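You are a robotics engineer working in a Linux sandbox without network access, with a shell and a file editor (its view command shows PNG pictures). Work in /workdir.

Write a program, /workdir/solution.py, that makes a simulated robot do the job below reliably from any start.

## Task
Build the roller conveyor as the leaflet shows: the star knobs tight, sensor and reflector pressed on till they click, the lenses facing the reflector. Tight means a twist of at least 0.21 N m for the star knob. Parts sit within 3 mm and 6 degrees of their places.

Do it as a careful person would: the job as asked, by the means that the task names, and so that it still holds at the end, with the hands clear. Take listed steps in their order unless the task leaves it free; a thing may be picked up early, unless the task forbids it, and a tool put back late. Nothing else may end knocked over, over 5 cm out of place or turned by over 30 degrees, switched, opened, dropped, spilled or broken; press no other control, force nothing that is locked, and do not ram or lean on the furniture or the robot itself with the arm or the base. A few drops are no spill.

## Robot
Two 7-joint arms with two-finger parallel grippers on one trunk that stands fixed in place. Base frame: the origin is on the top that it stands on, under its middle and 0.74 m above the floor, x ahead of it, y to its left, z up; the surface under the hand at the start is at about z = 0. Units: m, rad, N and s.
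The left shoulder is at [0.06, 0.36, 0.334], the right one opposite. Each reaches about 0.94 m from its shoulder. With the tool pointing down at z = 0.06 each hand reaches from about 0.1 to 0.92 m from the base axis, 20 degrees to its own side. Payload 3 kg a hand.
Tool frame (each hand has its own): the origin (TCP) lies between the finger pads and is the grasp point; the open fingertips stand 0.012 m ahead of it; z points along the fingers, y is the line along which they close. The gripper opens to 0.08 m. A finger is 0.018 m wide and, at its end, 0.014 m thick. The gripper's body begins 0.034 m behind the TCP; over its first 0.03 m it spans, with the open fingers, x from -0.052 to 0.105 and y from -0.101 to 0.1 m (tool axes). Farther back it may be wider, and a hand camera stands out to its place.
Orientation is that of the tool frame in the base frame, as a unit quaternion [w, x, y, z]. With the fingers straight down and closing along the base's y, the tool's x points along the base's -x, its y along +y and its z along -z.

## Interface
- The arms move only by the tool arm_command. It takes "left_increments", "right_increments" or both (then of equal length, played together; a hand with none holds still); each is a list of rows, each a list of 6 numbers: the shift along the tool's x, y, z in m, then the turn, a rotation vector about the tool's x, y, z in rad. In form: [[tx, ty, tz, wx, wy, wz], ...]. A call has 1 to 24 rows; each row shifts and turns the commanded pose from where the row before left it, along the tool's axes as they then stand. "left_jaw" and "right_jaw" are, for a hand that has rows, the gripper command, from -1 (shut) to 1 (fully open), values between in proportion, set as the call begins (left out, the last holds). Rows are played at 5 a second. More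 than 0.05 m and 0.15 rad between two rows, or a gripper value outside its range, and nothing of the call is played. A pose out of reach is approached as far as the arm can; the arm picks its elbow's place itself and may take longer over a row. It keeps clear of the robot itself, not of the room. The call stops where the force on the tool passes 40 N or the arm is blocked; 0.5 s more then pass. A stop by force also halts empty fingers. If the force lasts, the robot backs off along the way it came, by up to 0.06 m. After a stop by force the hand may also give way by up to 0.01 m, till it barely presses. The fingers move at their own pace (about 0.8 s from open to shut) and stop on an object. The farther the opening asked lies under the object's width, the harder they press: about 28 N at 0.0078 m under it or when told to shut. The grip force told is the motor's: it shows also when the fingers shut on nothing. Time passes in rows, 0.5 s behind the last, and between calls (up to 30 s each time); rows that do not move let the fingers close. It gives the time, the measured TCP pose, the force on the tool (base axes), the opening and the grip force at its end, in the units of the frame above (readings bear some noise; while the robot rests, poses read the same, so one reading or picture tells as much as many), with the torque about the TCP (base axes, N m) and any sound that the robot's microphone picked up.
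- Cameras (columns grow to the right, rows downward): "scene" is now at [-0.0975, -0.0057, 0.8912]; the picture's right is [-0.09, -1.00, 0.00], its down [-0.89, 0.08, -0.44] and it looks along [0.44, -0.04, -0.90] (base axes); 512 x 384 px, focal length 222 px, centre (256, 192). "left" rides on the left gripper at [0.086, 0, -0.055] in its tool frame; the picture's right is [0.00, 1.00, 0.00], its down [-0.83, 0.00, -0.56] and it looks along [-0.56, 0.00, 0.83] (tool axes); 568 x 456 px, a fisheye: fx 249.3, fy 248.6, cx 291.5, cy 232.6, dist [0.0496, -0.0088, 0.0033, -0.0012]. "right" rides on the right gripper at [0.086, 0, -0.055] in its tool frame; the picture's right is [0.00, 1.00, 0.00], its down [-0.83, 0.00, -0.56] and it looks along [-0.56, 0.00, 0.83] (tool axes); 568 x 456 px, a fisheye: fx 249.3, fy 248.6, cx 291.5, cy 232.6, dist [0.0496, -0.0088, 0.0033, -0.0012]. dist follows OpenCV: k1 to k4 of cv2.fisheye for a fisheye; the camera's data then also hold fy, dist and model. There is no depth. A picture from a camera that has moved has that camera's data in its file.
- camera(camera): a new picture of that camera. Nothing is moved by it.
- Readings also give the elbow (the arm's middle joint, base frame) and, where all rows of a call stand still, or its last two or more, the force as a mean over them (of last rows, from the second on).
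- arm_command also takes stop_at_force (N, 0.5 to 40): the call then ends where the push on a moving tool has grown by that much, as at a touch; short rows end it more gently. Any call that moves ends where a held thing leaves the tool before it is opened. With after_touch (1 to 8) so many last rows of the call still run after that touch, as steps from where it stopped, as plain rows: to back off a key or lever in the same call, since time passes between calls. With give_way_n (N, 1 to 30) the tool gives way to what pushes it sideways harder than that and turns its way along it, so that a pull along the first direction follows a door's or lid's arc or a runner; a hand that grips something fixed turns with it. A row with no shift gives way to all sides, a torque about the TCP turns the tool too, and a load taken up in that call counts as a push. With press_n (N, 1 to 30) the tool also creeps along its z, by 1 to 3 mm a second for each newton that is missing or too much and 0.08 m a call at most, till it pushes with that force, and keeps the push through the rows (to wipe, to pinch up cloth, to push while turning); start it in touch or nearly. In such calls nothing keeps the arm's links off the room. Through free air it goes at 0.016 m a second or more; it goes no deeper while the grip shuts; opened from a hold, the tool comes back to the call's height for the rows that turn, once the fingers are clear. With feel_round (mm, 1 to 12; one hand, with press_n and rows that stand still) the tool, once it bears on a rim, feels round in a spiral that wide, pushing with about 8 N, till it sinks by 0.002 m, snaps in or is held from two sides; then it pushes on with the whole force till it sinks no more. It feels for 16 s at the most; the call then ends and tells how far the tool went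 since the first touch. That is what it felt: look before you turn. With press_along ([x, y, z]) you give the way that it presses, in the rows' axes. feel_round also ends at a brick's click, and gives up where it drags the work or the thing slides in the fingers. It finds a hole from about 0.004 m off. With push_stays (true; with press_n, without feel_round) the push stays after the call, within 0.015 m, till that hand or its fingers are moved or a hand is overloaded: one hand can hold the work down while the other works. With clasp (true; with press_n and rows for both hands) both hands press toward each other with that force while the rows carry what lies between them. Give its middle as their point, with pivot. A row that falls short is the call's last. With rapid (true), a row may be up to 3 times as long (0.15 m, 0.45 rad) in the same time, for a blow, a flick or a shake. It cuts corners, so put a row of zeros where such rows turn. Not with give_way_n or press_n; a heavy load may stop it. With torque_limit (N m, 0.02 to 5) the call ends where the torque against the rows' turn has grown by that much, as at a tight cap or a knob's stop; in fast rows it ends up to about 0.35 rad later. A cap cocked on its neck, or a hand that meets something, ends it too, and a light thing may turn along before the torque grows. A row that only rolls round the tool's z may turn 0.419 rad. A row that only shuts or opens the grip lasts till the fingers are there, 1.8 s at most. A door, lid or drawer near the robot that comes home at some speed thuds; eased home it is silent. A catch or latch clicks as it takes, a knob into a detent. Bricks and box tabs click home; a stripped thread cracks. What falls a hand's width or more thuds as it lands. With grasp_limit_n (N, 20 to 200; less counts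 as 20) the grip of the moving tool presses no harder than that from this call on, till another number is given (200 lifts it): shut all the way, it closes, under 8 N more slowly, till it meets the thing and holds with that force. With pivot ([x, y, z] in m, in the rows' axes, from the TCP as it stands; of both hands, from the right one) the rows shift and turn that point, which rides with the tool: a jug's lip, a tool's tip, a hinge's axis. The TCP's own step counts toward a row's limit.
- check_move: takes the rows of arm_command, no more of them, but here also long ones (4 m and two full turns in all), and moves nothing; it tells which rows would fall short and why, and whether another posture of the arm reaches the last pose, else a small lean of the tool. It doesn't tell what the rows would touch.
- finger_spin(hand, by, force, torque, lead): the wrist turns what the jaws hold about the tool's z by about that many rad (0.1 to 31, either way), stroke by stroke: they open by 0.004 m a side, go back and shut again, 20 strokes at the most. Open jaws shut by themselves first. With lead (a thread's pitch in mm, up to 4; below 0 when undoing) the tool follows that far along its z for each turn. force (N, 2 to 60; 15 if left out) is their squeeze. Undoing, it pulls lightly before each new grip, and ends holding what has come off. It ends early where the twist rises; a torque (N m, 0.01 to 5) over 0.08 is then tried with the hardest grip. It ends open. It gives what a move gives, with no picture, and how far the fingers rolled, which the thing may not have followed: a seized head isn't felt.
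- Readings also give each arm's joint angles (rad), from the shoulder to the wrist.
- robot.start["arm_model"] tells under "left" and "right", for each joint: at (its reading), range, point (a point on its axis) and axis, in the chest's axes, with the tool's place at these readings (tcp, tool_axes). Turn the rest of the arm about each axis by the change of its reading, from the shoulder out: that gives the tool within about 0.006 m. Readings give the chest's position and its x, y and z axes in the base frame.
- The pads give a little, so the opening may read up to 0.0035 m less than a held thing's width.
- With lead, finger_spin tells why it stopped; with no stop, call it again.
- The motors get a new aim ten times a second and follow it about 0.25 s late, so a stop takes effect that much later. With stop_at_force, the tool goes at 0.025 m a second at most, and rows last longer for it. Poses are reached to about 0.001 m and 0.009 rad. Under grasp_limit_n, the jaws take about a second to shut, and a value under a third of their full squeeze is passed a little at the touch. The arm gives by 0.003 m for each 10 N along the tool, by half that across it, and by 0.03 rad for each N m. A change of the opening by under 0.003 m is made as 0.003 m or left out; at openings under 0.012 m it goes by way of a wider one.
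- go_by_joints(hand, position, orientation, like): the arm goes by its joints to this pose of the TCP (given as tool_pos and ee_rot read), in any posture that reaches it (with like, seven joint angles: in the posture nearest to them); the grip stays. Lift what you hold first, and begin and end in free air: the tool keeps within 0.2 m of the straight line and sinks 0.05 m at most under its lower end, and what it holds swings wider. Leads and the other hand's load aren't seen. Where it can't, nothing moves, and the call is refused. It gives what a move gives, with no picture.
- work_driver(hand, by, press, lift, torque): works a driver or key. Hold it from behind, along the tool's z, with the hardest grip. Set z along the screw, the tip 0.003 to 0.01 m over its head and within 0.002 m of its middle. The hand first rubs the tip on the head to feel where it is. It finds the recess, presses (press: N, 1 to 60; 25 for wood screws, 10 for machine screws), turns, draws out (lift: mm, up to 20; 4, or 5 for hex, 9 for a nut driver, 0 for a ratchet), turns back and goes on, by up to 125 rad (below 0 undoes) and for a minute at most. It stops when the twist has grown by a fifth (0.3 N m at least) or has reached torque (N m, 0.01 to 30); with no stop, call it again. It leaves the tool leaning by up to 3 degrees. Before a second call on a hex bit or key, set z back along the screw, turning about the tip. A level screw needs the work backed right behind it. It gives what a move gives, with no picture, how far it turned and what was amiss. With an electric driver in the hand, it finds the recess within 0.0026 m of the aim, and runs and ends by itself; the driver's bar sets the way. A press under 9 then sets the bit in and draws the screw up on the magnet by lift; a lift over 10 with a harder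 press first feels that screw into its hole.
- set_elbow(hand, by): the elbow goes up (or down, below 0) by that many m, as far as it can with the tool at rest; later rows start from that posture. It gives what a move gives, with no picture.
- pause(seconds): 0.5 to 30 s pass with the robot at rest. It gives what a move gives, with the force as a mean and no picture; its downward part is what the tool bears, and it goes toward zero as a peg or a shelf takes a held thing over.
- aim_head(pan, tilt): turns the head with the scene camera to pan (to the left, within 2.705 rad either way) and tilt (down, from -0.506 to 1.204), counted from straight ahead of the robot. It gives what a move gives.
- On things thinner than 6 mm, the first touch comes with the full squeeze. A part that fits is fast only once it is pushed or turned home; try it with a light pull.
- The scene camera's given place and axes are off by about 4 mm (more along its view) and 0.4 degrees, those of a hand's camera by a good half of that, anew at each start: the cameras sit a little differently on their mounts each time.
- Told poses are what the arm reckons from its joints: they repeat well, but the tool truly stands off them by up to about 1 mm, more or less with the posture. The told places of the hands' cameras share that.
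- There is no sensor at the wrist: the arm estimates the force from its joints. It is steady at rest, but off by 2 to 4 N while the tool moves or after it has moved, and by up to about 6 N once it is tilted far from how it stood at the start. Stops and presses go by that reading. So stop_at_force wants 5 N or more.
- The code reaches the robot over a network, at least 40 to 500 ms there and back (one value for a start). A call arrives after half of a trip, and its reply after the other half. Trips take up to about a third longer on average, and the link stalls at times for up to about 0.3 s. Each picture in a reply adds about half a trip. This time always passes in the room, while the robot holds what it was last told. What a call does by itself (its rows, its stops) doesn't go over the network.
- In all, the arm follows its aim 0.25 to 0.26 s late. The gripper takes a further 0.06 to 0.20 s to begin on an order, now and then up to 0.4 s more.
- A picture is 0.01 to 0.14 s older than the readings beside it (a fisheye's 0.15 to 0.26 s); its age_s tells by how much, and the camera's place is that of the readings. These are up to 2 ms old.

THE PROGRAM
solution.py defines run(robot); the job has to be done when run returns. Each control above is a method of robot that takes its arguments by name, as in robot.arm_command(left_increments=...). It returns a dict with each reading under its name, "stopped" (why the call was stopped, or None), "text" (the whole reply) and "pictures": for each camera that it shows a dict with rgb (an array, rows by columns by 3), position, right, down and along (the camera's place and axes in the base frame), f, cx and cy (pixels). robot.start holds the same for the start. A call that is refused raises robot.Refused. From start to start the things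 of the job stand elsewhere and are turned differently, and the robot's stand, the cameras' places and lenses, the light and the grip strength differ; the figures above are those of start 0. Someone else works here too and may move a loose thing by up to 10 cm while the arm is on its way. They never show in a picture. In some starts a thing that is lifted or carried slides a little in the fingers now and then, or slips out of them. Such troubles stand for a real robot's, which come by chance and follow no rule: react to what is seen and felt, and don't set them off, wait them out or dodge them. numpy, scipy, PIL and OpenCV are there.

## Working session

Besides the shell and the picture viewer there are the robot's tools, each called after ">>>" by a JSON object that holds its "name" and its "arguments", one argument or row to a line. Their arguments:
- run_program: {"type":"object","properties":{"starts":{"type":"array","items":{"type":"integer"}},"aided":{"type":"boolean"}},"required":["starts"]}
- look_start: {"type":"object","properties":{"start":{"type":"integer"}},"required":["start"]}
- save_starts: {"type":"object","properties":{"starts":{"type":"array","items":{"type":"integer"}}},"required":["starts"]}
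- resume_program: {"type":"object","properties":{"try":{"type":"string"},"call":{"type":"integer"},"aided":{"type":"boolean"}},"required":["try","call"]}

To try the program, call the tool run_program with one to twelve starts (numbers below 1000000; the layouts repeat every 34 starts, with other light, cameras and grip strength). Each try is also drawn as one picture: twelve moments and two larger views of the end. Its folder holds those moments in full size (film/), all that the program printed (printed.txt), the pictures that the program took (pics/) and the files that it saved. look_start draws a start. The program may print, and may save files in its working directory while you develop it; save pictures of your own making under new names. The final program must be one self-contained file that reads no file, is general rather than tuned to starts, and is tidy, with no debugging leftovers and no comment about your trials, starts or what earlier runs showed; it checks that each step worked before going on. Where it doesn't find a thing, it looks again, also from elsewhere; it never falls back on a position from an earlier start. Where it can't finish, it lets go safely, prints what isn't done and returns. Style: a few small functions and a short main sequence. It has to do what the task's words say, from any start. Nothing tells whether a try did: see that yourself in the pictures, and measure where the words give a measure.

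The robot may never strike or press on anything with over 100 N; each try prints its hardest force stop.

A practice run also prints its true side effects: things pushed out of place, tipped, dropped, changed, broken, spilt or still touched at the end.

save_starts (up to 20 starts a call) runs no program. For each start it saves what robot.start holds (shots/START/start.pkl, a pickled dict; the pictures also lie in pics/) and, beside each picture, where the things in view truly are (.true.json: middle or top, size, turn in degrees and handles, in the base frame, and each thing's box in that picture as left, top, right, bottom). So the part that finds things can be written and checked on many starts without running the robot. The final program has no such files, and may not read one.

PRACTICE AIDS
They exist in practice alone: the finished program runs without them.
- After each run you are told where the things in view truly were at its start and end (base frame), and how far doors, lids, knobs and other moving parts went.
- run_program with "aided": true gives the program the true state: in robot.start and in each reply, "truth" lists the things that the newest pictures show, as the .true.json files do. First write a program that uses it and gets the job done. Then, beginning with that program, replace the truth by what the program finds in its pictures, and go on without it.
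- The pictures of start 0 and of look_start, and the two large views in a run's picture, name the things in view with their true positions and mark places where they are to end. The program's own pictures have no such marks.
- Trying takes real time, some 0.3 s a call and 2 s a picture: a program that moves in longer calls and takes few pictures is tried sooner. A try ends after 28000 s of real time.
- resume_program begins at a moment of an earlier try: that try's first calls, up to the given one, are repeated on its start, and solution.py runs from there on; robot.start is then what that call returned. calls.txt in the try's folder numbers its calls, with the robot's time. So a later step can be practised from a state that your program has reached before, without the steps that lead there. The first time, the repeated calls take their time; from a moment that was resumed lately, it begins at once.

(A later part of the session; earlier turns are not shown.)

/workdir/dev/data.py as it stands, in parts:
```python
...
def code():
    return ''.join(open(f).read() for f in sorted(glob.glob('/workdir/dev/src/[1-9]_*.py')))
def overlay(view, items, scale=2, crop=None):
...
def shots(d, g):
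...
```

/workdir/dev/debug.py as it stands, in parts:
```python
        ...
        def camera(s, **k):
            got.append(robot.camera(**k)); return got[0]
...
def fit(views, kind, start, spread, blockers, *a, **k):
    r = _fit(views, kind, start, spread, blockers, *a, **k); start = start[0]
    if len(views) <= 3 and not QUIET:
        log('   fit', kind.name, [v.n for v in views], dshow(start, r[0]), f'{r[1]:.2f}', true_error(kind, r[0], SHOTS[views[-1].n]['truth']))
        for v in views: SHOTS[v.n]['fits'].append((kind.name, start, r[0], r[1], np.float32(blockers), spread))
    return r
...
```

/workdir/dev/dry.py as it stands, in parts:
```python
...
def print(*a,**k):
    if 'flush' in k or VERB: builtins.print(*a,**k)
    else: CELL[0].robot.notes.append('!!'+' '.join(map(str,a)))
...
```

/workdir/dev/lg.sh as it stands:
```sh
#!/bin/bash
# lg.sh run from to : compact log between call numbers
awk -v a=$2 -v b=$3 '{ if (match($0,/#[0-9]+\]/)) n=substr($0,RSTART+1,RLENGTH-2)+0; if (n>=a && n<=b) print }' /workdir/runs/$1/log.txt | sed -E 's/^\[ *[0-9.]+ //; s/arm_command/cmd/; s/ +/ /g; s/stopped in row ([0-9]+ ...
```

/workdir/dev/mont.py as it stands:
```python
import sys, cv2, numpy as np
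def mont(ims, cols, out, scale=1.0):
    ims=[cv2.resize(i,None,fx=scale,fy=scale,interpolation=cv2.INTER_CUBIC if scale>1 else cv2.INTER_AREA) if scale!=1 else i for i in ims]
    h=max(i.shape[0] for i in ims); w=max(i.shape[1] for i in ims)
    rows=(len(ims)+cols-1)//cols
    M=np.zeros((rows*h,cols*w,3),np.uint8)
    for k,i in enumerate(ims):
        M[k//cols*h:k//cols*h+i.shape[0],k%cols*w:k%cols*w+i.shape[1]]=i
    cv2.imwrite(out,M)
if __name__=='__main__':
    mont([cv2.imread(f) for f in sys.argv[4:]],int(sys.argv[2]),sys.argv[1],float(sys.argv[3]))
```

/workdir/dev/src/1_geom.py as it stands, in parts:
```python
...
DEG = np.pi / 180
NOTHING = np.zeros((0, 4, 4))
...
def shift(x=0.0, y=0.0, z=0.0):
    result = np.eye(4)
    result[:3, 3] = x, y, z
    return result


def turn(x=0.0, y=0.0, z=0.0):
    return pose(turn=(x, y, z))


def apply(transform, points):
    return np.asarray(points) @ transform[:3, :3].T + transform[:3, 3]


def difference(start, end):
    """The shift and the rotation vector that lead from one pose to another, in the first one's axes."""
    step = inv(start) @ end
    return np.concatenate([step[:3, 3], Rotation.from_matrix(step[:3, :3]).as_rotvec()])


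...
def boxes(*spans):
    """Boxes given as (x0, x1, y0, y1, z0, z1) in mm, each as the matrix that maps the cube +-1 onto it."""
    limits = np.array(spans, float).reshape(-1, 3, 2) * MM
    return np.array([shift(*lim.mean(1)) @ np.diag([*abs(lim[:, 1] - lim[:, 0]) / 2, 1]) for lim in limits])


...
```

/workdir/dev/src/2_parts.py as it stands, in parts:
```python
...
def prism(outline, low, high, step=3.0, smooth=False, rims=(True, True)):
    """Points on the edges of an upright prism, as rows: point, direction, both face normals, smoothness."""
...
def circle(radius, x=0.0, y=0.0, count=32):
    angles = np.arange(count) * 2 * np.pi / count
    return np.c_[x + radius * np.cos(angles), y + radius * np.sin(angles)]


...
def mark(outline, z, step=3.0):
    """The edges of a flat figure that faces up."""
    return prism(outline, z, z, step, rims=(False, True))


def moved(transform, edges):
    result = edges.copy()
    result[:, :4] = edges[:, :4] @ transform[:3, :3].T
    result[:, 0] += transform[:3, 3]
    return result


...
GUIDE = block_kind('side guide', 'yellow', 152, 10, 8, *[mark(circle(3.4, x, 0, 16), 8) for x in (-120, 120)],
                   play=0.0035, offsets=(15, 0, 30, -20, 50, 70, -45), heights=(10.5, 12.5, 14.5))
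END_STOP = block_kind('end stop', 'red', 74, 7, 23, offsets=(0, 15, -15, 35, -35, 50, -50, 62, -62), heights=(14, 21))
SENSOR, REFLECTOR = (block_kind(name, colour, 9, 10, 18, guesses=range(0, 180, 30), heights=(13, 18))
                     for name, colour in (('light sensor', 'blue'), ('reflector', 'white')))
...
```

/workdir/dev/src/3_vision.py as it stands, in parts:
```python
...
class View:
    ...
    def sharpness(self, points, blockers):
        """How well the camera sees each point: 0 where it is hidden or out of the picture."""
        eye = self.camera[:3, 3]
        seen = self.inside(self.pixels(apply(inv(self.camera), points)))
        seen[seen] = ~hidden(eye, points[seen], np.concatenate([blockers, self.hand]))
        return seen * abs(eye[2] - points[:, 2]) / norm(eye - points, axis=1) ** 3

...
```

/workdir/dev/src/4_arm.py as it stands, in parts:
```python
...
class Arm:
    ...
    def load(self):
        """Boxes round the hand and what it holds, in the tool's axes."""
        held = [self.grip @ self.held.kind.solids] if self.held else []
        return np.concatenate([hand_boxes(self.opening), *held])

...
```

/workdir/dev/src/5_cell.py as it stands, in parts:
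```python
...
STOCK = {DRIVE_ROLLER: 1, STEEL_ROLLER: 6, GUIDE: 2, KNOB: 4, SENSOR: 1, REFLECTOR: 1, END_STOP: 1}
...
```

```bash
cd /workdir; for s in 5 25 16 9; do echo == $s; grep -E "STEP|PRINT" runs/021_start$s/log.txt | cut -c1-120; done; n=$(grep "STEP light" runs/021_start5/log.txt | grep -oE '#[0-9]+' | tr -d '#'); dev/lg.sh 021_start5 $n 999 220 | head -70
```

```text
== 5
[  58.6 #44] STEP far side guide
[ 114.6 #70] STEP near side guide
[ 136.9 #88] STEP star knob 1
[ 285.3 #158] STEP star knob 2
[ 414.6 #233] STEP star knob 3
[ 546.9 #302] STEP star knob 4
[ 676.6 #378] STEP light sensor
== 25
[  68.1 #43] STEP far side guide
[ 129.4 #70] STEP near side guide
[ 191.4 #97] STEP star knob 1
[ 343.6 #166] STEP star knob 2
[ 521.4 #244] STEP star knob 3
[ 671.8 #312] STEP star knob 4
[ 862.1 #400] STEP light sensor
== 16
[  68.0 #43] STEP far side guide
[ 150.4 #78] STEP near side guide
[ 181.9 #97] STEP star knob 1
[ 369.4 #190] STEP star knob 2
[ 526.4 #270] STEP star knob 3
[ 701.5 #356] STEP star knob 4
[ 861.4 #437] STEP light sensor
== 9
[  65.3 #46] STEP far side guide
[ 197.6 #102] STEP near side guide
[ 233.6 #124] STEP star knob 1
[ 358.5 #188] STEP star knob 2
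[ 498.5 #257] STEP star knob 3
[ 645.1 #326] STEP star knob 4
[ 780.0 #393] STEP light sensor
#378] look left 47
#378] fit star knob [47] [ 0.55 0.08 -0.03][ 0. -0.02 -0.39] 0.64 ERR [ 0.4 -0. 0.9] yaw 0.7 tilt 0.0/0
#378] fit star knob [47] [ 0.31 -0.13 -0.18][ 0.32 -0.76 -0.61] 0.66 ERR [ 0.6 -0. 1. ] yaw 0.4 tilt 0.9/0
#378] STEP light sensor
#379] go_by_joints left 0 {hand: left} [360.2 720.1 380.3] F [ 0.1 0.9 -0.1] T -0.13 w 0.0405 
#381] cmd left 2  [360.2 720.1 380.3] F [0. 1. 0.] T -0.13 w 0.0405 
#383] cmd right 2  [ 360. -719.7 380. ] F [ 1. -1.8 -0.8] T -0.06 w 0.0394 
#384] go_by_joints right 0 {hand: right} [ 360.8 -154.5 200.2] F [1. 0.5 1.1] T 0.02 w 0.0394 
#386] cmd right 8  [ 330.9 -385.4 71.7] F [ 1.5 -0.8 0.9] T 0.01 w 0.0394 
#387] look right 48
#387] fit light sensor [48] [ 0.69 1.43 -0.77][ 0.33 -0.78 -1.57] 0.86 ERR [ 0.6 2.3 -1.5] yaw -0.7 tilt 0.8/0
#388] go_by_joints right 0 {hand: right} [380.5 0.2 199.9] F [-0.9 -0.5 0.4] T -0.13 w 0.0394 
#390] cmd right 12  [ 376. -398.5 71.2] F [-0.1 0.8 1.1] T -0.03 w 0.0394 
#391] look right 49
#391] fit light sensor [49] [ 3.22 -3.39 -0.92][-0.29 0.45 -2.1 ] 0.63 ERR [ 3.8 -0.9 -2.4] yaw -2.8 tilt 0.3/0
#391] fit light sensor [48, 49] [-2.95 1.21 2.03][-0.19 -0.61 -1.05] 0.49 ERR [ 0.9 0.3 -0.4] yaw -3.9 tilt 0.8/0
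#392] cmd right 1 {right_jaw: -0.19999999999999996} [ 375.9 -398.1 71.2] F [-0.1 0.7 1.2] T -0.03 w 0.0316 
#393] go_by_joints right 0 {hand: right} [ 310.1 -281.8 199.9] F [ 0.3 -2.1 1.7] T -0.09 w 0.0316 
#395] cmd right 6  [ 280. -403.1 95.7] F [ 0.5 -0.7 -0.8] T 0.19 w 0.0316 
#396] look right 50
#396] fit light sensor [50] [-1.38 -0.26 -0.89][0.26 0.52 3.61] 0.58 ERR [-0.5 0.1 -1.3] yaw -0.3 tilt 0.4/0
#397] cmd right 2  [ 281.7 -403. 58.2] F [-0.8 -0.7 1. ] T 0.11 w 0.0316 
#398] look right 51
#398] fit light sensor [51] [-0.71 -0.29 -0.76][ 0.33 0.41 -0.52] 0.71 ERR [-1.2 -0.2 -2.1] yaw -0.8 tilt 0.6/0
#398] fit light sensor [50, 51] [-0.07 0.15 -0.78][ 0.37 0.16 -0.29] 0.68 ERR [-1.2 -0.1 -2.9] yaw -1.1 tilt 1.0/0
#399] cmd right 2 {saf: 12} [ 282.1 -403.4 33.5] F [ 0. -0.8 2.3] T 0.04 w 0.0316 
#400] cmd right 1 {right_jaw: -1.0} [ 282. -403.4 32.5] F [ 0.6 -1.6 1.4] T 0.0 w 0.0194 
#401] cmd right 4  [ 282.1 -403.1 82.6] F [ 0. -2.5 -2.1] T -0.12 w 0.0194 
#402] look right 52
#402] fit light sensor [52] [-0.99 -0.16 0.01][-0. -0. -0.05] 0.66 ERR [-3.1 -0.4 -4.4] yaw 0.6 tilt 1.0/1
#402] fit light sensor [52] [-0.58 -0.24 1. ][-0.07 0.2 -0.11] 0.70 ERR [-2.7 -0.5 -3.4] yaw 0.6 tilt 1.0/1
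#404] go_by_joints right 0 {hand: right} [ 482. -202.2 199.6] F [ 0.6 -0.4 0.1] T -0.09 w 0.0194 
#406] cmd right 3  [ 482.6 -202.7 122.7] F [ 0.8 -0.4 1.4] T 0.1 w 0.0194 
#407] look right 53
#407] fit light sensor [53] [ 0.25 -0.12 0. ][-0. 0. -0.11] 0.72 ERR [-2.3 -0.6 -4.3] yaw 0.2 tilt 0.1/1
#407] fit light sensor [53] [ 0.8 -0.18 1.23][-0.26 0.93 -0.23] 0.81 ERR [-1.7 -0.6 -3.1] yaw 0.1 tilt 0.8/1
#407] fit frame [53] [-0.24 0.66 1.32][0.17 0.08 0.1 ] 0.76 
#408] cmd right 2 {saf: 10} [ 482.7 -203.1 111.4] F [ 0.5 -1.8 2.2] T 0.08 w 0.0194 
#409] look right 54
#409] fit light sensor [54] [-0.02 -0.05 0. ][-0.01 0. -0.11] 0.68 ERR [-2.4 -0.2 -4.6] yaw 0.1 tilt 0.1/1
#409] fit light sensor [54] [ 0.44 -0.1 1.01][-0.44 0.82 -0.19] 0.78 ERR [-1.9 -0.3 -3.6] yaw 0.0 tilt 0.8/1
#409] fit frame [54] [-0.12 0.23 1.11][0.18 0.06 0.09] 0.79 
#410] cmd right 9 {saf: 8} [ 483.1 -202.7 103.1] F [ 2.8 -1.2 -0.2] T -0.21 w 0.0194 STOP8 touch 
#411] cmd right 10 {press_n: 15, press_along: [-0.5004762564792256, -0.003133737583372042, 0.8657445907363788]} [ 484. -202.3 92.8] F [ 0.8 -1.3 14.7] T 0.15 w 0.0194 
#412] cmd right 10 {press_n: 25, press_along: [-0.5004762564792256, -0.003133737583372042, 0.8657445907363788]} [ 484.5 -202.4 91.7] F [-1.4 -4.1 23.6] T -0.01 w 0.0194 {heard: snap}
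#413] Traceback (most recent call last):
 File "solution.py", line 1540, in run
 _run(robot)
 ~~~~^^^^^^^
 File "solution.py", line 1420, in run
 install(cell, open_steps[0])
 ~~~~~~~^^^^^^^^^^^^^^^^^^^^^
 File "solution.py", line 1434, in install
 return carry_out(cell, step)
 File "solution.py", line 1397, in carry_out
 step.fasten(cell, arm, target, step.depth)
 ~~~~~~~~~~~^^^^^^^^^^^^^^^^^^^^^^^^^^^^^^^
 File "solution.py", line 1255, in press_on
 reply = arm.press(push, rest=10)
 File "solution.py", line 688, in press
 reply = self.command(goals, press_n=force, press_along=(-self.aim[2, :3]).tolist(), **options)
 File "solution.py", line 670, in command
 reply = self.cell.do(cmd, **{f{self.name}_increments: rows[first:first + 24]}, **options)
 File "solution.py", line 1465, in _d
 NCALL[0] += 1; r = _do(self, control, **kw)
 ~~~^^^^^^^^^^^^^^^^^^^^^
 File "solution.py", line 821, in do
 self.state = getattr(self.robot, control)(**arguments)
 ~~~~~~~~~~~~~~~~~~~~~~~~~~~~^^^^^^^^^^^^^
```

```bash
cd /workdir
for s in 25 16 9; do echo == $s; n=$(grep "STEP light" runs/021_start$s/log.txt | grep -oE '#[0-9]+' | tr -d '#'); dev/lg.sh 021_start$s $n 999 170 | grep -E "fit light|press_n|STOP" | sed -E 's/press_along: \[[^]]*\]//' ; done; cat dev/ov.py | head -30
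```

```text
== 25
#403] fit light sensor [53] [-1.82 0.84 -1.15][ 0.38 0.1 -2.23] 0.78 ERR [-2.1 -0.3 -0.8] yaw 1.0 tilt 0.5/0
#406] fit light sensor [54] [ 3.25 -2.14 -1.36][-0.5 0.12 -3.84] 0.62 ERR [ 1.3 -2.4 -2.2] yaw -2.9 tilt 0.3/0
#410] fit light sensor [55] [-5.57 2. -1.13][ 0.11 0.12 -0.01] 0.54 ERR [-4.3 -0.4 -3.4] yaw -2.9 tilt 0.4/0
#410] fit light sensor [53, 54, 55] [ 2.69 -1.07 2.35][-0.39 0.05 -0.43] 0.39 ERR [-1.6 -1.4 -1. ] yaw -3.3 tilt 0.5/0
#417] fit light sensor [56] [-1.47 0.46 -0.44][0.14 0.37 3.1 ] 0.66 ERR [-3.1 -0.8 -1.5] yaw -0.2 tilt 0.8/0
#419] fit light sensor [57] [ 0.06 0.11 -0.34][-0.01 -0.08 0.87] 0.67 ERR [-3.1 -0.7 -1.8] yaw 0.7 tilt 0.8/0
#419] fit light sensor [56, 57] [ 0.1 -0.04 -1.52][0.13 0.67 0.05] 0.69 ERR [-2.9 -0.7 -3.4] yaw 0.7 tilt 1.4/0
#423] fit light sensor [58] [ 0.63 -0.42 -0.01][0. 0.01 0.01] 0.66 ERR [-1.9 -1.2 -3.5] yaw 0.6 tilt 1.4/0
#423] fit light sensor [58] [ 0.47 -0.43 -0.91][ 0.09 -0.11 0.02] 0.69 ERR [-2. -1.2 -4.4] yaw 0.6 tilt 1.2/0
#426] fit light sensor [59] [ 0.21 -0.11 0. ][-0. -0. -0.02] 0.61 ERR [-1.4 -1.1 -4.1] yaw -0.0 tilt 0.1/1
#426] fit light sensor [59] [ 4.01 -0.11 2.15][ 0.1 -7.36 0.03] 0.39 ERR [ 2.1 -1.1 -2.2] yaw 0.0 tilt 7.5/1
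#428] fit light sensor [60] [-0.09 -0.02 -0. ][-0. 0. -0.01] 0.60 ERR [-1.2 -1. -3.9] yaw -0.0 tilt 0.1/1
#428] fit light sensor [60] [ 3.21 -0.34 6.48][ 0.3 -4.84 -0.03] 0.48 ERR [ 2.3 -1.4 2.4] yaw -0.1 tilt 5.0/1
#429] cmd right 10 {saf: 8} [ 485.1 -102.4 96.5] F [1.6 0.5 0.3] T 0.22 w 0.0195 STOP10 touch 
#430] cmd right 10 {press_n: 15, } [ 485. -102.5 91.9] F [-1.6 -0.8 15.6] T -0.08 w 0.0195 {h
#431] cmd right 10 {press_n: 25, } [ 485. -102.5 91.9] F [-4.4 -2.7 25.2] T -0.13 w 0.0195 
 reply = self.command(goals, press_n=force, press_along=(-self.aim[2, :3]).tolist(), **options)
== 16
#441] fit light sensor [49] [ 0.9 -1.21 -1.08][-0.42 1.04 -1.5 ] 0.63 ERR [ 0. -0.8 -2.3] yaw -3.3 tilt 1.3/0
#445] fit light sensor [50] [ 1.22 1.58 -0.31][ 0.65 -0.07 8.6 ] 0.49 ERR [ 1.4 0.6 -2.6] yaw 5.3 tilt 1.0/0
#445] fit light sensor [49, 50] [1. 0.79 0.56][ 0.41 0.07 -5.68] 0.46 ERR [-0.4 0.2 -2. ] yaw -0.4 tilt 1.0/0
#450] fit light sensor [51] [-0.94 -0.14 -0.92][0.22 0.69 0.49] 0.61 ERR [-1.3 0. -3. ] yaw 0.1 tilt 0.7/0
#452] fit light sensor [52] [-0.75 -1.02 -0.28][-0.07 0.26 -0.74] 0.56 ERR [-2. -1. -3.3] yaw -0.6 tilt 0.6/0
#452] fit light sensor [51, 52] [ 0.38 0.15 -0.14][ 0.07 0.42 -0.04] 0.39 ERR [-1.6 -0.8 -3.4] yaw -0.6 tilt 0.8/0
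#456] fit light sensor [53] [-0.7 -0.22 0. ][-0.01 0. -0.02] 0.72 ERR [-2.9 -0.5 -2.9] yaw 0.4 tilt 0.6/0
#456] fit light sensor [53] [-0.51 -0.23 1.5 ][-0.1 -2.42 0.01] 0.69 ERR [-2.7 -0.5 -1.3] yaw 0.4 tilt 2.2/0
#459] fit light sensor [54] [-0.25 -0. 0.01][-0. -0. -0.02] 0.70 ERR [-1.9 -0.7 -3.6] yaw 0.2 tilt 0.3/1
#459] fit light sensor [54] [-0.74 0.04 -0.07][-0.24 -2.92 -0.04] 0.78 ERR [-2.5 -0.6 -3.6] yaw 0.2 tilt 2.9/1
#461] fit light sensor [55] [ 0.22 0.02 -0. ][-0.01 -0. -0.03] 0.68 ERR [-1.7 -0.3 -3.3] yaw -0.2 tilt 0.1/1
#461] fit light sensor [55] [ 0.52 -0.01 0.76][-0.18 -0.09 0.08] 0.72 ERR [-1.4 -0.3 -2.5] yaw -0.1 tilt 0.3/1
#462] cmd right 9 {saf: 8} [ 481.7 -102.6 104.7] F [-0.5 -0.9 2.6] T 0.06 w 0.0194 STOP6 touch 
#463] cmd right 2 {press_n: 8, , feel_round: 2.5} [ 483.8 -102.4 94.1] F [-1.7 -1.4 2.2] T -0
#464] cmd right 10 {press_n: 15, } [ 484.2 -102. 93.8] F [-5.6 -3.3 15.5] T -0.05 w 0.0194 
#465] cmd right 10 {press_n: 25, } [ 484.2 -102.3 92.7] F [-8.3 -5.6 25.2] T 0.02 w 0.0194 {he
 reply = self.command(goals, press_n=force, press_along=(-self.aim[2, :3]).tolist(), **options)
== 9
#403] fit light sensor [52] [ 0.06 0.05 -0.27][ 0.38 0.33 -2.1 ] 0.59 ERR [-0.3 -0. 0.5] yaw 4.8 tilt 0.6/0
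#407] fit light sensor [53] [-2.26 -1.59 -2.31][-0.52 0.06 -4. ] 0.52 ERR [-2.5 -1.8 -1.8] yaw 0.8 tilt 0.5/0
#407] fit light sensor [52, 53] [2.02 1.13 1.44][-0.48 0.42 3.41] 0.45 ERR [-0.5 -0.6 -0.4] yaw 4.2 tilt 1.1/0
#412] fit light sensor [54] [-0.92 0.6 -0.69][ 0.32 0.61 -0.63] 0.68 ERR [-1.4 -0. -1.1] yaw 3.6 tilt 1.6/0
#414] fit light sensor [55] [-0.43 0.15 -0.8 ][ 0.4 0.02 -1.02] 0.67 ERR [-1.8 0.1 -1.9] yaw 2.6 tilt 1.6/0
#414] fit light sensor [54, 55] [ 0.14 0.02 -1.16][ 0.13 0.38 -0.71] 0.73 ERR [-1.6 0.1 -3.1] yaw 1.9 tilt 2.0/0
#418] fit light sensor [56] [-0.25 0.09 0. ][ 0. -0. 0.03] 0.70 ERR [-1.4 0.3 -4. ] yaw -0.1 tilt 1.8/0
#418] fit light sensor [56] [-0.18 0.14 -0.31][ 0.04 -0.85 0.08] 0.71 ERR [-1.4 0.4 -4.3] yaw -0.0 tilt 1.0/0
#421] fit light sensor [57] [-0.01 -0.05 0. ][ 0. -0. 0.02] 0.59 ERR [-1.1 0.4 -3.2] yaw -0.1 tilt 0.1/2
#421] fit light sensor [57] [0.92 0.23 2.2 ][ 0.37 -0.77 0.12] 0.64 ERR [-0.2 0.7 -1. ] yaw -0.0 tilt 0.8/2
#423] fit light sensor [58] [ 0.05 -0.01 -0. ][ 0. -0. 0.04] 0.56 ERR [-1.6 0.4 -3.3] yaw -0.1 tilt 0.1/2
#423] fit light sensor [58] [ 1.52 -0.31 1.15][ 0.01 -4.39 -0.04] 0.56 ERR [-0.3 0.1 -2.1] yaw -0.1 tilt 4.3/2
#424] cmd right 8 {saf: 8} [ 484.1 -203.4 96. ] F [ 4.3 2.2 -2. ] T 0.13 w 0.0193 STOP8 touch 
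#425] cmd right 10 {press_n: 15, } [ 484.1 -203. 92.8] F [-1.3 -0.2 13.4] T 0.09 w 0.0193 {hea
#426] cmd right 10 {press_n: 25, } [ 484.1 -203. 92.8] F [-5.1 -1.7 27. ] T 0.05 w 0.0193 
 reply = self.command(goals, press_n=force, press_along=(-self.aim[2, :3]).tolist(), **options)
"""ov.py cols x0,x1,y0,y1 scale dir look[:fit index] ... : overlays of logged fits"""
import sys; sys.path.insert(0,'/workdir/dev')
from data import *
from mont import mont
exec(code())
K={k.name:k for k in [FRAME,LEAFLET,*STOCK]}
cols=int(sys.argv[1]); x0,x1,y0,y1=map(int,sys.argv[2].split(',')); sc=int(sys.argv[3]); ims=[]
for a in sys.argv[4:]:
    if a.startswith('runs'): V,st=shots(a,globals()); continue
    v=V[int(a.split(':')[0])]; fits=v.fits if ':' not in a else [v.fits[int(a.split(':')[1])]]
    im=overlay(v,[(K[f[0]].edges,f[2],np.concatenate([f[4],f[2]@K[f[0]].solids@np.diag([1,K[f[0]].fill,K[f[0]].fill,1])])) for f in fits],sc)[y0*sc:y1*sc,x0*sc:x1*sc].copy()
    cv2.putText(im,a,(3,14),0,.5,(0,255,255),1); ims.append(im)
mont(ims,cols,'/workdir/v/a.png')
```

```bash
cd /workdir && python3 -c "
import pickle
S=pickle.load(open('runs/021_start5/shots.pkl','rb'))
for t in S[50]['truth']:
    if t['name'] in('light sensor','reflector','end stop'): print(t)
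print(S[-1]['truth'][0].keys())
"; tail -5 runs/021_start5/calls.txt | cut -c1-400
```

```text
{'name': 'end stop', 'centre': [0.206, -0.314, 0.023], 'size': [0.014, 0.148, 0.046], 'yaw': 6.0, 'tilt': 0, 'foot_top_z': [0.0, 0.046]}
{'name': 'light sensor', 'centre': [0.281, -0.403, 0.018], 'size': [0.02, 0.018, 0.036], 'yaw': -104.0, 'tilt': 0, 'foot_top_z': [0.0, 0.036]}
{'name': 'reflector', 'centre': [0.214, 0.283, 0.018], 'size': [0.02, 0.018, 0.036], 'yaw': -83.0, 'tilt': 0, 'foot_top_z': [0.0, 0.036]}
dict_keys(['name', 'centre', 'size', 'yaw', 'tilt', 'foot_top_z'])
407 720.9 s arm_command
408 721.0 s camera
409 723.4 s arm_command
410 726.0 s arm_command
411 728.7 s arm_command
```

```bash
cd /workdir && cat dev/data.py | head -60; cat dev/crop.py
```

```text
import pickle, glob, json, numpy as np
def survey(s):
    return pickle.load(open(glob.glob(f'/workdir/runs/00[67]_start{s}/log.pkl')[0],'rb'))
def truth(s):
    T=[]
    for f in sorted(glob.glob(f'/workdir/shots/{s%34}/pics/*.true.json')):
        for t in json.load(open(f))['things']:
            if not any(u['name']==t['name'] and np.allclose(u['centre'],t['centre'],atol=2e-3) for u in T): T.append(t)
    return T
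STARTS=[0,3,6,7,9,21,25,27]
def code():
    return ''.join(open(f).read() for f in sorted(glob.glob('/workdir/dev/src/[1-9]_*.py')))
def overlay(view, items, scale=2, crop=None):
    import cv2
    im=cv2.resize(np.ascontiguousarray(view.lens['rgb'][:,:,::-1]),None,fx=scale,fy=scale,interpolation=cv2.INTER_CUBIC)
    im=(255*(im/255.)**0.7).astype(np.uint8)
    for edges,world,blockers in items:
        pl=np.linalg.inv(view.camera)@world
        e=view.visible(edges,pl,blockers)
        for p in view.pixels(e[:,0]@pl[:3,:3].T+pl[:3,3]):
            q=((p+0.5)*scale-0.5).round().astype(int); im[q[1],q[0]]=(255,0,255)
            if scale>2: im[q[1]:q[1]+2,q[0]:q[0]+2]=(255,0,255)
    if crop is not None:
        c=view.pixels((np.linalg.inv(view.camera)@np.r_[crop[0],1])[:3]); r=crop[1]*scale
        im=cv2.getRectSubPix(im,(2*r,2*r),tuple(float(x) for x in np.round((c+0.5)*scale)+0.5))
    return im
def shots(d, g):
    import cv2, os
    S=pickle.load(open(d+'/shots.pkl','rb')); st=pickle.load(open(d+'/state.pkl','rb')); V=[]
    files=sorted((f for f in glob.glob(d+'/pics/*.png') if not os.path.basename(f).startswith('000')),key=lambda f:int(os.path.basename(f).split('_')[0]))[-len(S):]
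    for s,f in zip(S,files):
        p=s['pic']
        if 'rgb' in p: p['rgb']=cv2.imdecode(p['rgb'],1)
        else: p['rgb']=cv2.imread(f)[:,:,::-1].copy()
        v=g['View'](p,(s['tool'] if st['mounts'][0][0,3]>.05 else g['told_camera'](p))@st['mounts'][s['name']=='right'],s['tool']@np.concatenate([g['finger_boxes'](s['width']),g['HAND']]))
        v.fits=s['fits']; v.tool=s['tool']; v.truth=s.get('truth'); V.append(v)
    return V,st
"""crop.py out cols x0 x1 y0 y1 scale dir looks... : montage of crops of numbered looks"""
import sys,glob,os,cv2,numpy as np
sys.path.insert(0,'/workdir/dev')
from mont import mont
cols=int(sys.argv[1]); x0,x1,y0,y1=map(int,sys.argv[2].split(',')); sc=float(sys.argv[3]); ims=[]
for a in sys.argv[4:]:
    if not a.lstrip('-').isdigit():
        files=sorted((f for f in glob.glob(a+'/pics/*.png') if not os.path.basename(f).startswith('000')),key=lambda f:int(os.path.basename(f).split('_')[0])); continue
    im=cv2.imread(files[int(a)])[y0:y1,x0:x1]
    im=cv2.resize((255*(im/255.)**0.7).astype(np.uint8),None,fx=sc,fy=sc,interpolation=cv2.INTER_CUBIC if sc>1 else cv2.INTER_AREA)
    cv2.putText(im,a,(3,14),0,.5,(255,0,255),1); ims.append(im)
mont(ims,cols,'/workdir/v/a.png')
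```

```bash
cd /workdir && cat > dev/tov.py <<'EOF'
"""tov.py cols radius scale name dir looks... : crops round a thing with the model drawn at its TRUE pose"""
import sys; sys.path.insert(0,'/workdir/dev')
from data import *
from mont import mont
exec(code())
K={k.name:k for k in STOCK}
cols,r,sc=map(int,sys.argv[1:4]); kind=[k for n,k in K.items() if sys.argv[4] in n][0]; ims=[]
for a in sys.argv[5:]:
    if a.startswith('runs'): V,st=shots(a,globals()); continue
    v=V[int(a.rstrip('n'))]; c=[t for t in v.truth if t['name']==kind.name]
    f=[f for f in v.fits if f[0]==kind.name]
    t=min(c,key=lambda t:norm(f[0][2][:3,3]-t['centre'])) if f else c[0]
    P=shift(*t['centre'])@turn(z=(t['yaw']+{END_STOP:90,SENSOR:-90,REFLECTOR:90}.get(kind,0))*DEG)
    im=overlay(v,[] if a.endswith('n') else [(kind.edges,P,NOTHING)],sc,(P[:3,3],r))
    cv2.putText(im,a,(3,14),0,.5,(0,255,255),1); ims.append(im)
mont(ims,cols,'/workdir/v/a.png')
EOF
python3 dev/tov.py 3 55 4 sensor runs/021_start5 48 49 51 52 runs/021_start25 53 57
```

```text
(no output)
```

View /workdir/v/a.png

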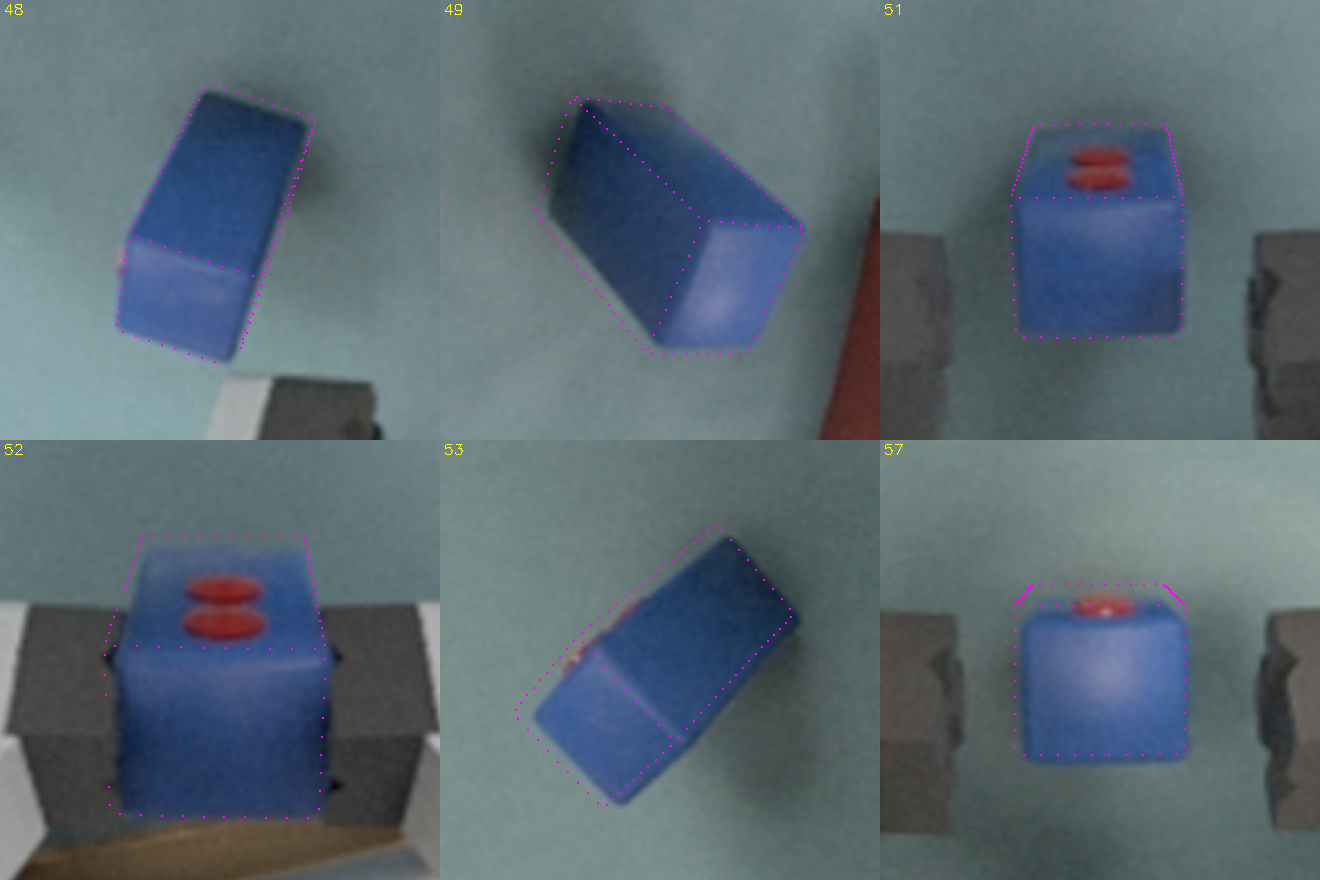

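```bash
cd /workdir && cat > /tmp/r.py <<'EOF'
import sys; sys.path.insert(0,'/workdir/dev')
from data import *
exec(code())
np.set_printoptions(precision=1,suppress=True,linewidth=200)
def rounded(x,y,z,r,step=2):
    parts=[]
    for (a,b,c),T in (((x,y,z),np.eye(4)),((y,z,x),np.eye(4)[[2,0,1,3]]),((z,x,y),np.eye(4)[[1,2,0,3]])):
        out=[(sx*(a-r)+r*np.cos(t),sy*(b-r)+r*np.sin(t)) for k,(sx,sy) in enumerate(((1,1),(-1,1),(-1,-1),(1,-1))) for t in (k*90+np.array([10,45,80]))*DEG]
        e=prism(out,r-c,c-r,step,True,(False,False))
        n=len(e)//12
        e=e.reshape(4,3,n,5,3); e[:,1,:,4]=0
        parts.append(moved(T,e.reshape(-1,5,3)))
    return np.concatenate(parts)
import dataclasses
D={5:(48,49,50,51),25:(53,54,55,56,57),16:(49,50,51,52),9:(52,53,54,55)}
VV={s:shots(f'runs/021_start{s}',globals())[0] for s in D}
for x,y,z,r in [(9,10,18,.01),(9,10,18,1),(9,10,18,1.5),(9,10,18,2),(9,10,18,2.5),(8.5,10,18,1.5),(8,10,18,1.5),(8,10,18,1)]:
    k=dataclasses.replace(SENSOR,edges=rounded(x,y,z,r),solids=boxes((-x+.6,x-.6,-y+.6,y-.6,-z+.6,z-.6))); E=[]
    for s,ls in D.items():
        for l in ls:
            v=VV[s][l]; t=[t for t in v.truth if t['name']==k.name][0]
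            P=shift(*t['centre'])@turn(z=(t['yaw']-90)*DEG)
            p,sh=fit([v],k,[P],(3,3,3,.2,.2,3),NOTHING,(4,3,2,1.5,1.5))
            d=difference(P,p); E.append([*(d[:3]*1000),d[5]/DEG,sh*100])
    E=np.array(E); print((x,y,z,r),'mean',E.mean(0),'sd',E.std(0))
EOF
python3 /tmp/r.py
```

```text
(9, 10, 18, 0.01) mean [-1.5  0.  -4.5 -0.4 73.4] sd [2.4 2.  1.4 1.  8.4]
(9, 10, 18, 1) mean [-1.  -0.3 -1.8 -0.2 74.3] sd [1.3 1.  1.  0.9 8.6]
(9, 10, 18, 1.5) mean [-0.8 -0.5 -0.4 -0.2 73.1] sd [0.9 0.8 1.  0.8 8.2]
(9, 10, 18, 2) mean [-0.6 -0.6  0.8 -0.1 71.3] sd [0.9 1.  1.1 0.9 8.1]
(9, 10, 18, 2.5) mean [-0.3 -0.8  2.   0.  69.2] sd [1.2 1.4 1.4 1.  8. ]
(8.5, 10, 18, 1.5) mean [-0.4 -0.9  1.7 -0.1 70.4] sd [1.  1.9 1.4 0.8 8.1]
(8, 10, 18, 1.5) mean [ 0.  -1.3  2.9 -0.1 63.4] sd [1.6 2.7 2.5 0.9 6.4]
(8, 10, 18, 1) mean [-0.3 -1.3  2.  -0.1 64.2] sd [1.1 2.3 2.2 0.8 6.7]
```

```bash
cd /workdir && sed -n '1,13p' /tmp/r.py > /tmp/r2.py && cat >> /tmp/r2.py <<'EOF'
import dataclasses
VV={s:shots(f'runs/021_start{s}',globals())[0] for s in (5,25,16,9)}
def test(kind,x,y,z,rs,off,marks=()):
  for r in rs:
    k=dataclasses.replace(kind,edges=np.concatenate([rounded(x,y,z,r,max(x/30,2)),*marks]),solids=boxes((-x+.6,x-.6,-y+.6,y-.6,-z+.6,z-.6))); E=[]
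    for s,V in VV.items():
        for v in V:
            for t in v.truth:
                if t['name']!=k.name or t['tilt'] or t['centre'][2]>.03 or norm(v.camera[:3,3]-t['centre'])>(.2 if kind is GUIDE else .26): continue
                P=shift(*t['centre'])@turn(z=(t['yaw']+off)*DEG)
                if np.mean(v.sharpness(apply(P,k.edges[:,0]),NOTHING)>0)<.7: continue
                p,sh=fit([v],k,[P],(3,3,3,.2,.2,3),NOTHING,(4,3,2,1.5,1.5))
                if p[0,:3]@(v.camera[:3,3]-p[:3,3])<0 and kind is GUIDE: d=difference(P@turn(z=np.pi),p@turn(z=np.pi))
                else: d=difference(P,p)
                E.append([*(d[:3]*1000),d[5]/DEG,sh*100])
    E=np.array(E); print(kind.name,r,len(E),'mean',E.mean(0),'sd',E.std(0))
test(GUIDE,152,10,8,(.01,1,1.5,2),0,[mark(circle(3.4, x, 0, 16), 8) for x in (-120, 120)])
test(END_STOP,74,7,23,(.01,1,1.5,2),90)
test(REFLECTOR,9,10,18,(.01,1,1.5,2),90)
EOF
python3 /tmp/r2.py
```

```text
side guide 0.01 19 mean [-0.   0.1 -0.   0.  91.6] sd [0.6 0.5 0.3 0.3 3.9]
side guide 1 19 mean [-0.7  0.1  1.6 -0.  84. ] sd [1.9 0.6 0.6 0.3 4.2]
side guide 1.5 19 mean [-0.6  0.2  2.7 -0.  78.7] sd [2.6 1.  1.  0.3 5.9]
side guide 2 19 mean [-0.6  0.3  3.8 -0.  73.4] sd [3.4 1.3 1.4 0.3 7.7]
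end stop 0.01 19 mean [ 0.4  1.4 -3.5 -0.1 79.2] sd [ 2.   1.2  2.9  0.3 10.8]
end stop 1 20 mean [ 0.2  0.3 -1.8 -0.1 84.6] sd [1.  0.7 2.1 0.3 7.9]
end stop 1.5 20 mean [ 0.1 -0.1 -0.8 -0.1 84.6] sd [0.7 0.5 1.7 0.3 8.3]
end stop 2 20 mean [ 0.  -0.6  0.1 -0.1 82.5] sd [ 0.6  0.5  1.5  0.3 11.3]
reflector 0.01 21 mean [-0.3  2.4 -2.2  0.9 71. ] sd [0.9 0.9 1.  1.  8.1]
reflector 1 21 mean [-0.3  0.5 -0.   0.7 69.6] sd [0.8 0.6 0.8 1.6 8.4]
reflector 1.5 21 mean [-0.2 -0.6  1.1  1.  66.5] sd [0.8 0.7 0.8 1.6 8.3]
reflector 2 21 mean [-0.2 -1.6  2.1  1.2 65.4] sd [0.9 1.  0.9 1.4 7.3]
```

```bash
cd /workdir && grep -ohE "'heard': '[^']*'" runs/*/log.txt | sort | uniq -c; dev/lg.sh 021_start16 108 190 190 | grep -vE "fit|look|jaw: [0-]" | sed -E 's/press_along: \[[^]]*\]//' | cut -c1-150 | tail -32; for s in 5 25 16 9; do grep -E "torque_limit.*stopped" runs/021_start$s/log.txt | sed -E 's/.*#([0-9]+)\].* T ([-0-9.]+) w ([0-9.]+) stopped in row ([0-9]+).*/\1:T\2,w\3,r\4/' | tr '\n' ' '; echo; done
```

```text
      4 'heard': 'snap'
#130] cmd left 2  [ 199.1 -130.4 46.5] F [-0.7 -0.7 -0.4] T 0.26 w 0.0399 
#132] cmd left 2 {saf: 12} [ 199.6 -131.4 21.1] F [-0.3 -1.3 1.1] T 0.15 w 0.0399 
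#134] cmd left 4  [ 199.8 -131.1 71.2] F [-1. -0.6 -2. ] T 0.0 w 0.0274 
#136] go_by_joints left 0 {hand: left} [482.3 189.3 280.2] F [-1. -0.5 -1.5] T -0.01 w 0.0274 
#138] cmd left 5  [482.1 189.2 124.2] F [-0.5 -1.4 -0.7] T 0.04 w 0.0274 
#140] cmd left 2 {saf: 10} [482.9 189.4 113.2] F [-0.3 0.5 0. ] T -0.01 w 0.0274 
#142] cmd left 10 {saf: 8} [482.6 189.3 103. ] F [-0.7 0.7 0.1] T 0.19 w 0.0274 STOP8 touch 
#144] cmd left 5  [482.9 188.8 104.3] F [ 0. 0.2 -1.2] T 0.08 w 0.0395 
#146] cmd left 12 {press_n: 6, , torque_limit: 0.38} [482.9 189. 103.7] F [-2.8 0.7 6.2] T 0.08 w 0.0274 
#148] cmd left 13  [482.9 189.3 101. ] F [-0.6 -1.7 0.4] T 0.04 w 0.0395 
#150] cmd left 12 {press_n: 6, , torque_limit: 0.38} [482.6 189.2 100.5] F [-2.5 -1.5 6.6] T 0.05 w 0.0274 
#152] cmd left 13  [482.7 189.5 100. ] F [-1.4 -1. -0.8] T -0.02 w 0.0395 
#154] cmd left 12 {torque_limit: 0.38} [482.4 189.2 99.5] F [ 1.4 -1.1 0.1] T -0.02 w 0.0274 
#156] cmd left 13  [483. 189.1 102.5] F [-0.4 -1.2 -1.1] T 0.12 w 0.0395 
#158] cmd left 12 {torque_limit: 0.38} [482.5 189.1 102.1] F [ 0.8 -0.2 -0.2] T -0.14 w 0.0274 
#160] cmd left 13  [482.3 189. 101.4] F [-0.2 -1.4 -1.7] T -0.04 w 0.0395 
#162] cmd left 12 {torque_limit: 0.38} [482.8 189.1 100.9] F [ 3. -1.3 0.2] T 0.1 w 0.0274 
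#164] cmd left 13  [482.2 188.8 101.1] F [ 0.3 -1. -0.5] T 0.08 w 0.0395 
#166] cmd left 12 {torque_limit: 0.38} [483.3 189. 100.5] F [ 4.1 0.1 -0.8] T 0.05 w 0.0274 
#168] cmd left 13  [482.8 189.1 100.4] F [-0.3 -1.5 -0.3] T 0.0 w 0.0395 
#170] cmd left 12 {torque_limit: 0.38} [482.9 189.2 99.5] F [ 0.1 -1.4 -0.1] T -0.05 w 0.0274 
#172] cmd left 13  [483.3 189.3 99.5] F [-0.6 -0.8 0.7] T 0.06 w 0.0395 
#174] cmd left 12 {torque_limit: 0.38} [482.5 189.2 98.5] F [ 0.6 -1.7 0. ] T -0.02 w 0.0274 
#176] cmd left 13  [482.9 189.2 99. ] F [-0.8 -1.2 -1.4] T 0.03 w 0.0395 
#178] cmd left 12 {torque_limit: 0.38} [482.6 189.2 98.2] F [ 1.4 -0.5 -1.2] T 0.06 w 0.0274 
#180] cmd left 13  [482.8 189.5 98.1] F [-1.4 -0.9 -0.5] T -0.07 w 0.0395 
#182] cmd left 12 {torque_limit: 0.38} [482.9 189.2 98. ] F [-0.7 0.8 -0.3] T -0.16 w 0.0274 STOP3 the torque grew by the amount asked 
#184] cmd left 3  [482.9 189.2 98. ] F [-0.7 -0.1 -0.4] T -0.04 w 0.0395 
#186] cmd left 24 {torque_limit: 0.38} [483. 189.2 97.9] F [-1. -0.4 -0.3] T -0.37 w 0.0274 STOP2 the torque grew by the amount asked 
#188] cmd left 3  [483. 189.2 97.9] F [-0.6 -1.3 -0.8] T -0.15 w 0.0395 
#189] cmd left 3  [482.5 189. 147.9] F [-0.4 0.3 -2.2] T 0.08 w 0.0395 
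#190] STEP star knob 2
132:T0.0,w0.0275,r7 150:T-0.32,w0.0275,r9 154:T-0.38,w0.0275,r3 225:T-0.26,w0.0275,r3 229:T-0.26,w0.0275,r2 294:T-0.24,w0.0275,r3 298:T-0.11,w0.0275,r3 370:T-0.32,w0.0275,r4 374:T-0.1,w0.0275,r2 
158:T-0.41,w0.0272,r4 162:T-0.48,w0.0272,r2 236:T-0.02,w0.0272,r3 240:T0.0,w0.0272,r3 304:T-0.04,w0.0275,r3 308:T-0.26,w0.0275,r3 392:T-0.39,w0.0275,r4 396:T-0.23,w0.0275,r3 
182:T-0.16,w0.0274,r3 186:T-0.37,w0.0274,r2 262:T-0.08,w0.0274,r3 266:T-0.24,w0.0274,r3 348:T-0.1,w0.0293,r4 352:T-0.13,w0.0289,r2 429:T-0.16,w0.0274,r3 433:T-0.07,w0.0274,r2 
180:T-0.35,w0.0274,r4 184:T-0.4,w0.0274,r2 249:T-0.64,w0.0274,r4 253:T-0.4,w0.0274,r2 318:T-0.06,w0.0271,r3 322:T-0.16,w0.0271,r2 385:T-0.17,w0.0274,r5 389:T-0.35,w0.0274,r2 
```

```bash
cd /workdir && for s in 5 25 16 9; do grep -A1 -E "torque_limit.*stopped" runs/021_start$s/log.txt | grep -v '^--' | sed -E 's/.*#([0-9]+)\].* T ([-0-9.]+) w .*/\2/' | paste - - | awk '{printf "%s>%s  ",$1,$2}'; echo; done; ls runs | grep -E "01[1-5]"; grep -E "arm_command" runs/014_start25/log.txt | sed -E 's/^\[ *[0-9.]+ //; s/arm_command/cmd/; s/ +/ /g' | cut -c1-130 | tail -45 | head -45
```

```text
0.0>0.0  -0.32>-0.13  -0.38>-0.1  -0.26>-0.07  -0.26>-0.07  -0.24>0.12  -0.11>0.02  -0.32>0.09  -0.1>0.12  
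-0.41>0.0  -0.48>0.02  -0.02>-0.08  0.0>0.15  -0.04>0.15  -0.26>-0.08  -0.39>0.09  -0.23>-0.01  
-0.16>0.02  -0.37>-0.1  -0.08>-0.02  -0.24>-0.08  -0.1>-0.17  -0.13>-0.03  -0.16>-0.04  -0.07>0.05  
-0.35>-0.02  -0.4>-0.1  -0.64>-0.08  -0.4>-0.14  -0.06>0.09  -0.16>0.03  -0.17>0.16  -0.35>0.08  
011_start5
012_start25
013_start25
014_start25
015_start5
#1] cmd right 2 {} [331.3 189.6 98.5] F [-0.2 -1. -0.5] T 0.19 w 0.0432 
#2] cmd right 1 {'right_jaw': -1.0} [331.2 189.9 98.6] F [-1.6 -2.1 1.9] T 0.07 w 0.0275 
#3] cmd right 5 {} [331.3 189.6 98.2] F [ 2.1 0.8 -0.4] T 0.12 w 0.0275 
#4] cmd right 1 {} [331.3 189.6 98.2] F [ 1. 0.7 -0.6] T 0.04 w 0.0275 
#5] cmd right 1 {} [331.3 189.6 98.3] F [-1.1 -0.5 -0.7] T 0.27 w 0.0275 
#6] cmd right 1 {} [331.3 189.7 98.4] F [-0.1 -0.2 -1.6] T 0.13 w 0.0275 
#7] cmd right 1 {} [331.2 189.8 98.4] F [ 0.2 0.8 -0.8] T 0.35 w 0.0275 
#8] cmd right 1 {} [331.2 189.9 98.5] F [ 0.3 -2.8 0.7] T 0.62 w 0.0275 
#9] cmd right 1 {'right_jaw': 0.0} [331.2 189.9 98.4] F [ 0.9 -0.1 -2.5] T 0.03 w 0.0394 
#10] cmd right 6 {} [331.8 189.8 98.6] F [ 2.3 0.3 -1.7] T 0.01 w 0.0394 
#11] cmd right 1 {'right_jaw': -1.0} [331.2 189.5 99.1] F [1.9 0.9 0.4] T -0.12 w 0.0272 
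#12] cmd right 1 {} [331.2 189.4 98.7] F [ 2.2 0.8 -1.4] T 0.55 w 0.0275 
#13] cmd right 1 {} [331.1 189.5 98.8] F [ 1. -1.4 0.7] T 1.03 w 0.0275 
#14] cmd right 1 {} [331.1 189.7 98.9] F [ 0.7 1.2 -1.3] T 0.58 w 0.0301 
#15] cmd right 1 {} [331.1 189.8 99. ] F [ 0.3 -1.8 0.7] T 0.37 w 0.0307 
#16] cmd right 1 {} [330.8 189.2 99.1] F [-1.4 -1. 0.3] T 0.05 w 0.0285 
#17] cmd right 1 {} [331.2 189.8 99.2] F [-0.6 -0.9 1. ] T 0.84 w 0.0294 
#18] cmd right 1 {} [330.5 189.4 99.3] F [ 0.6 -0.2 3.3] T 0.5 w 0.0307 
#19] cmd right 1 {} [331. 189.8 99.4] F [ 0.6 -0.1 2.5] T 0.12 w 0.0294 
#20] cmd right 1 {} [330.8 189.9 99.5] F [2.3 1.3 2.9] T 0.78 w 0.0275 
#22] cmd right 1 {'right_jaw': 0.0} [330.7 189.8 99.3] F [ 1.3 1. -1.3] T 0.09 w 0.0406 
```

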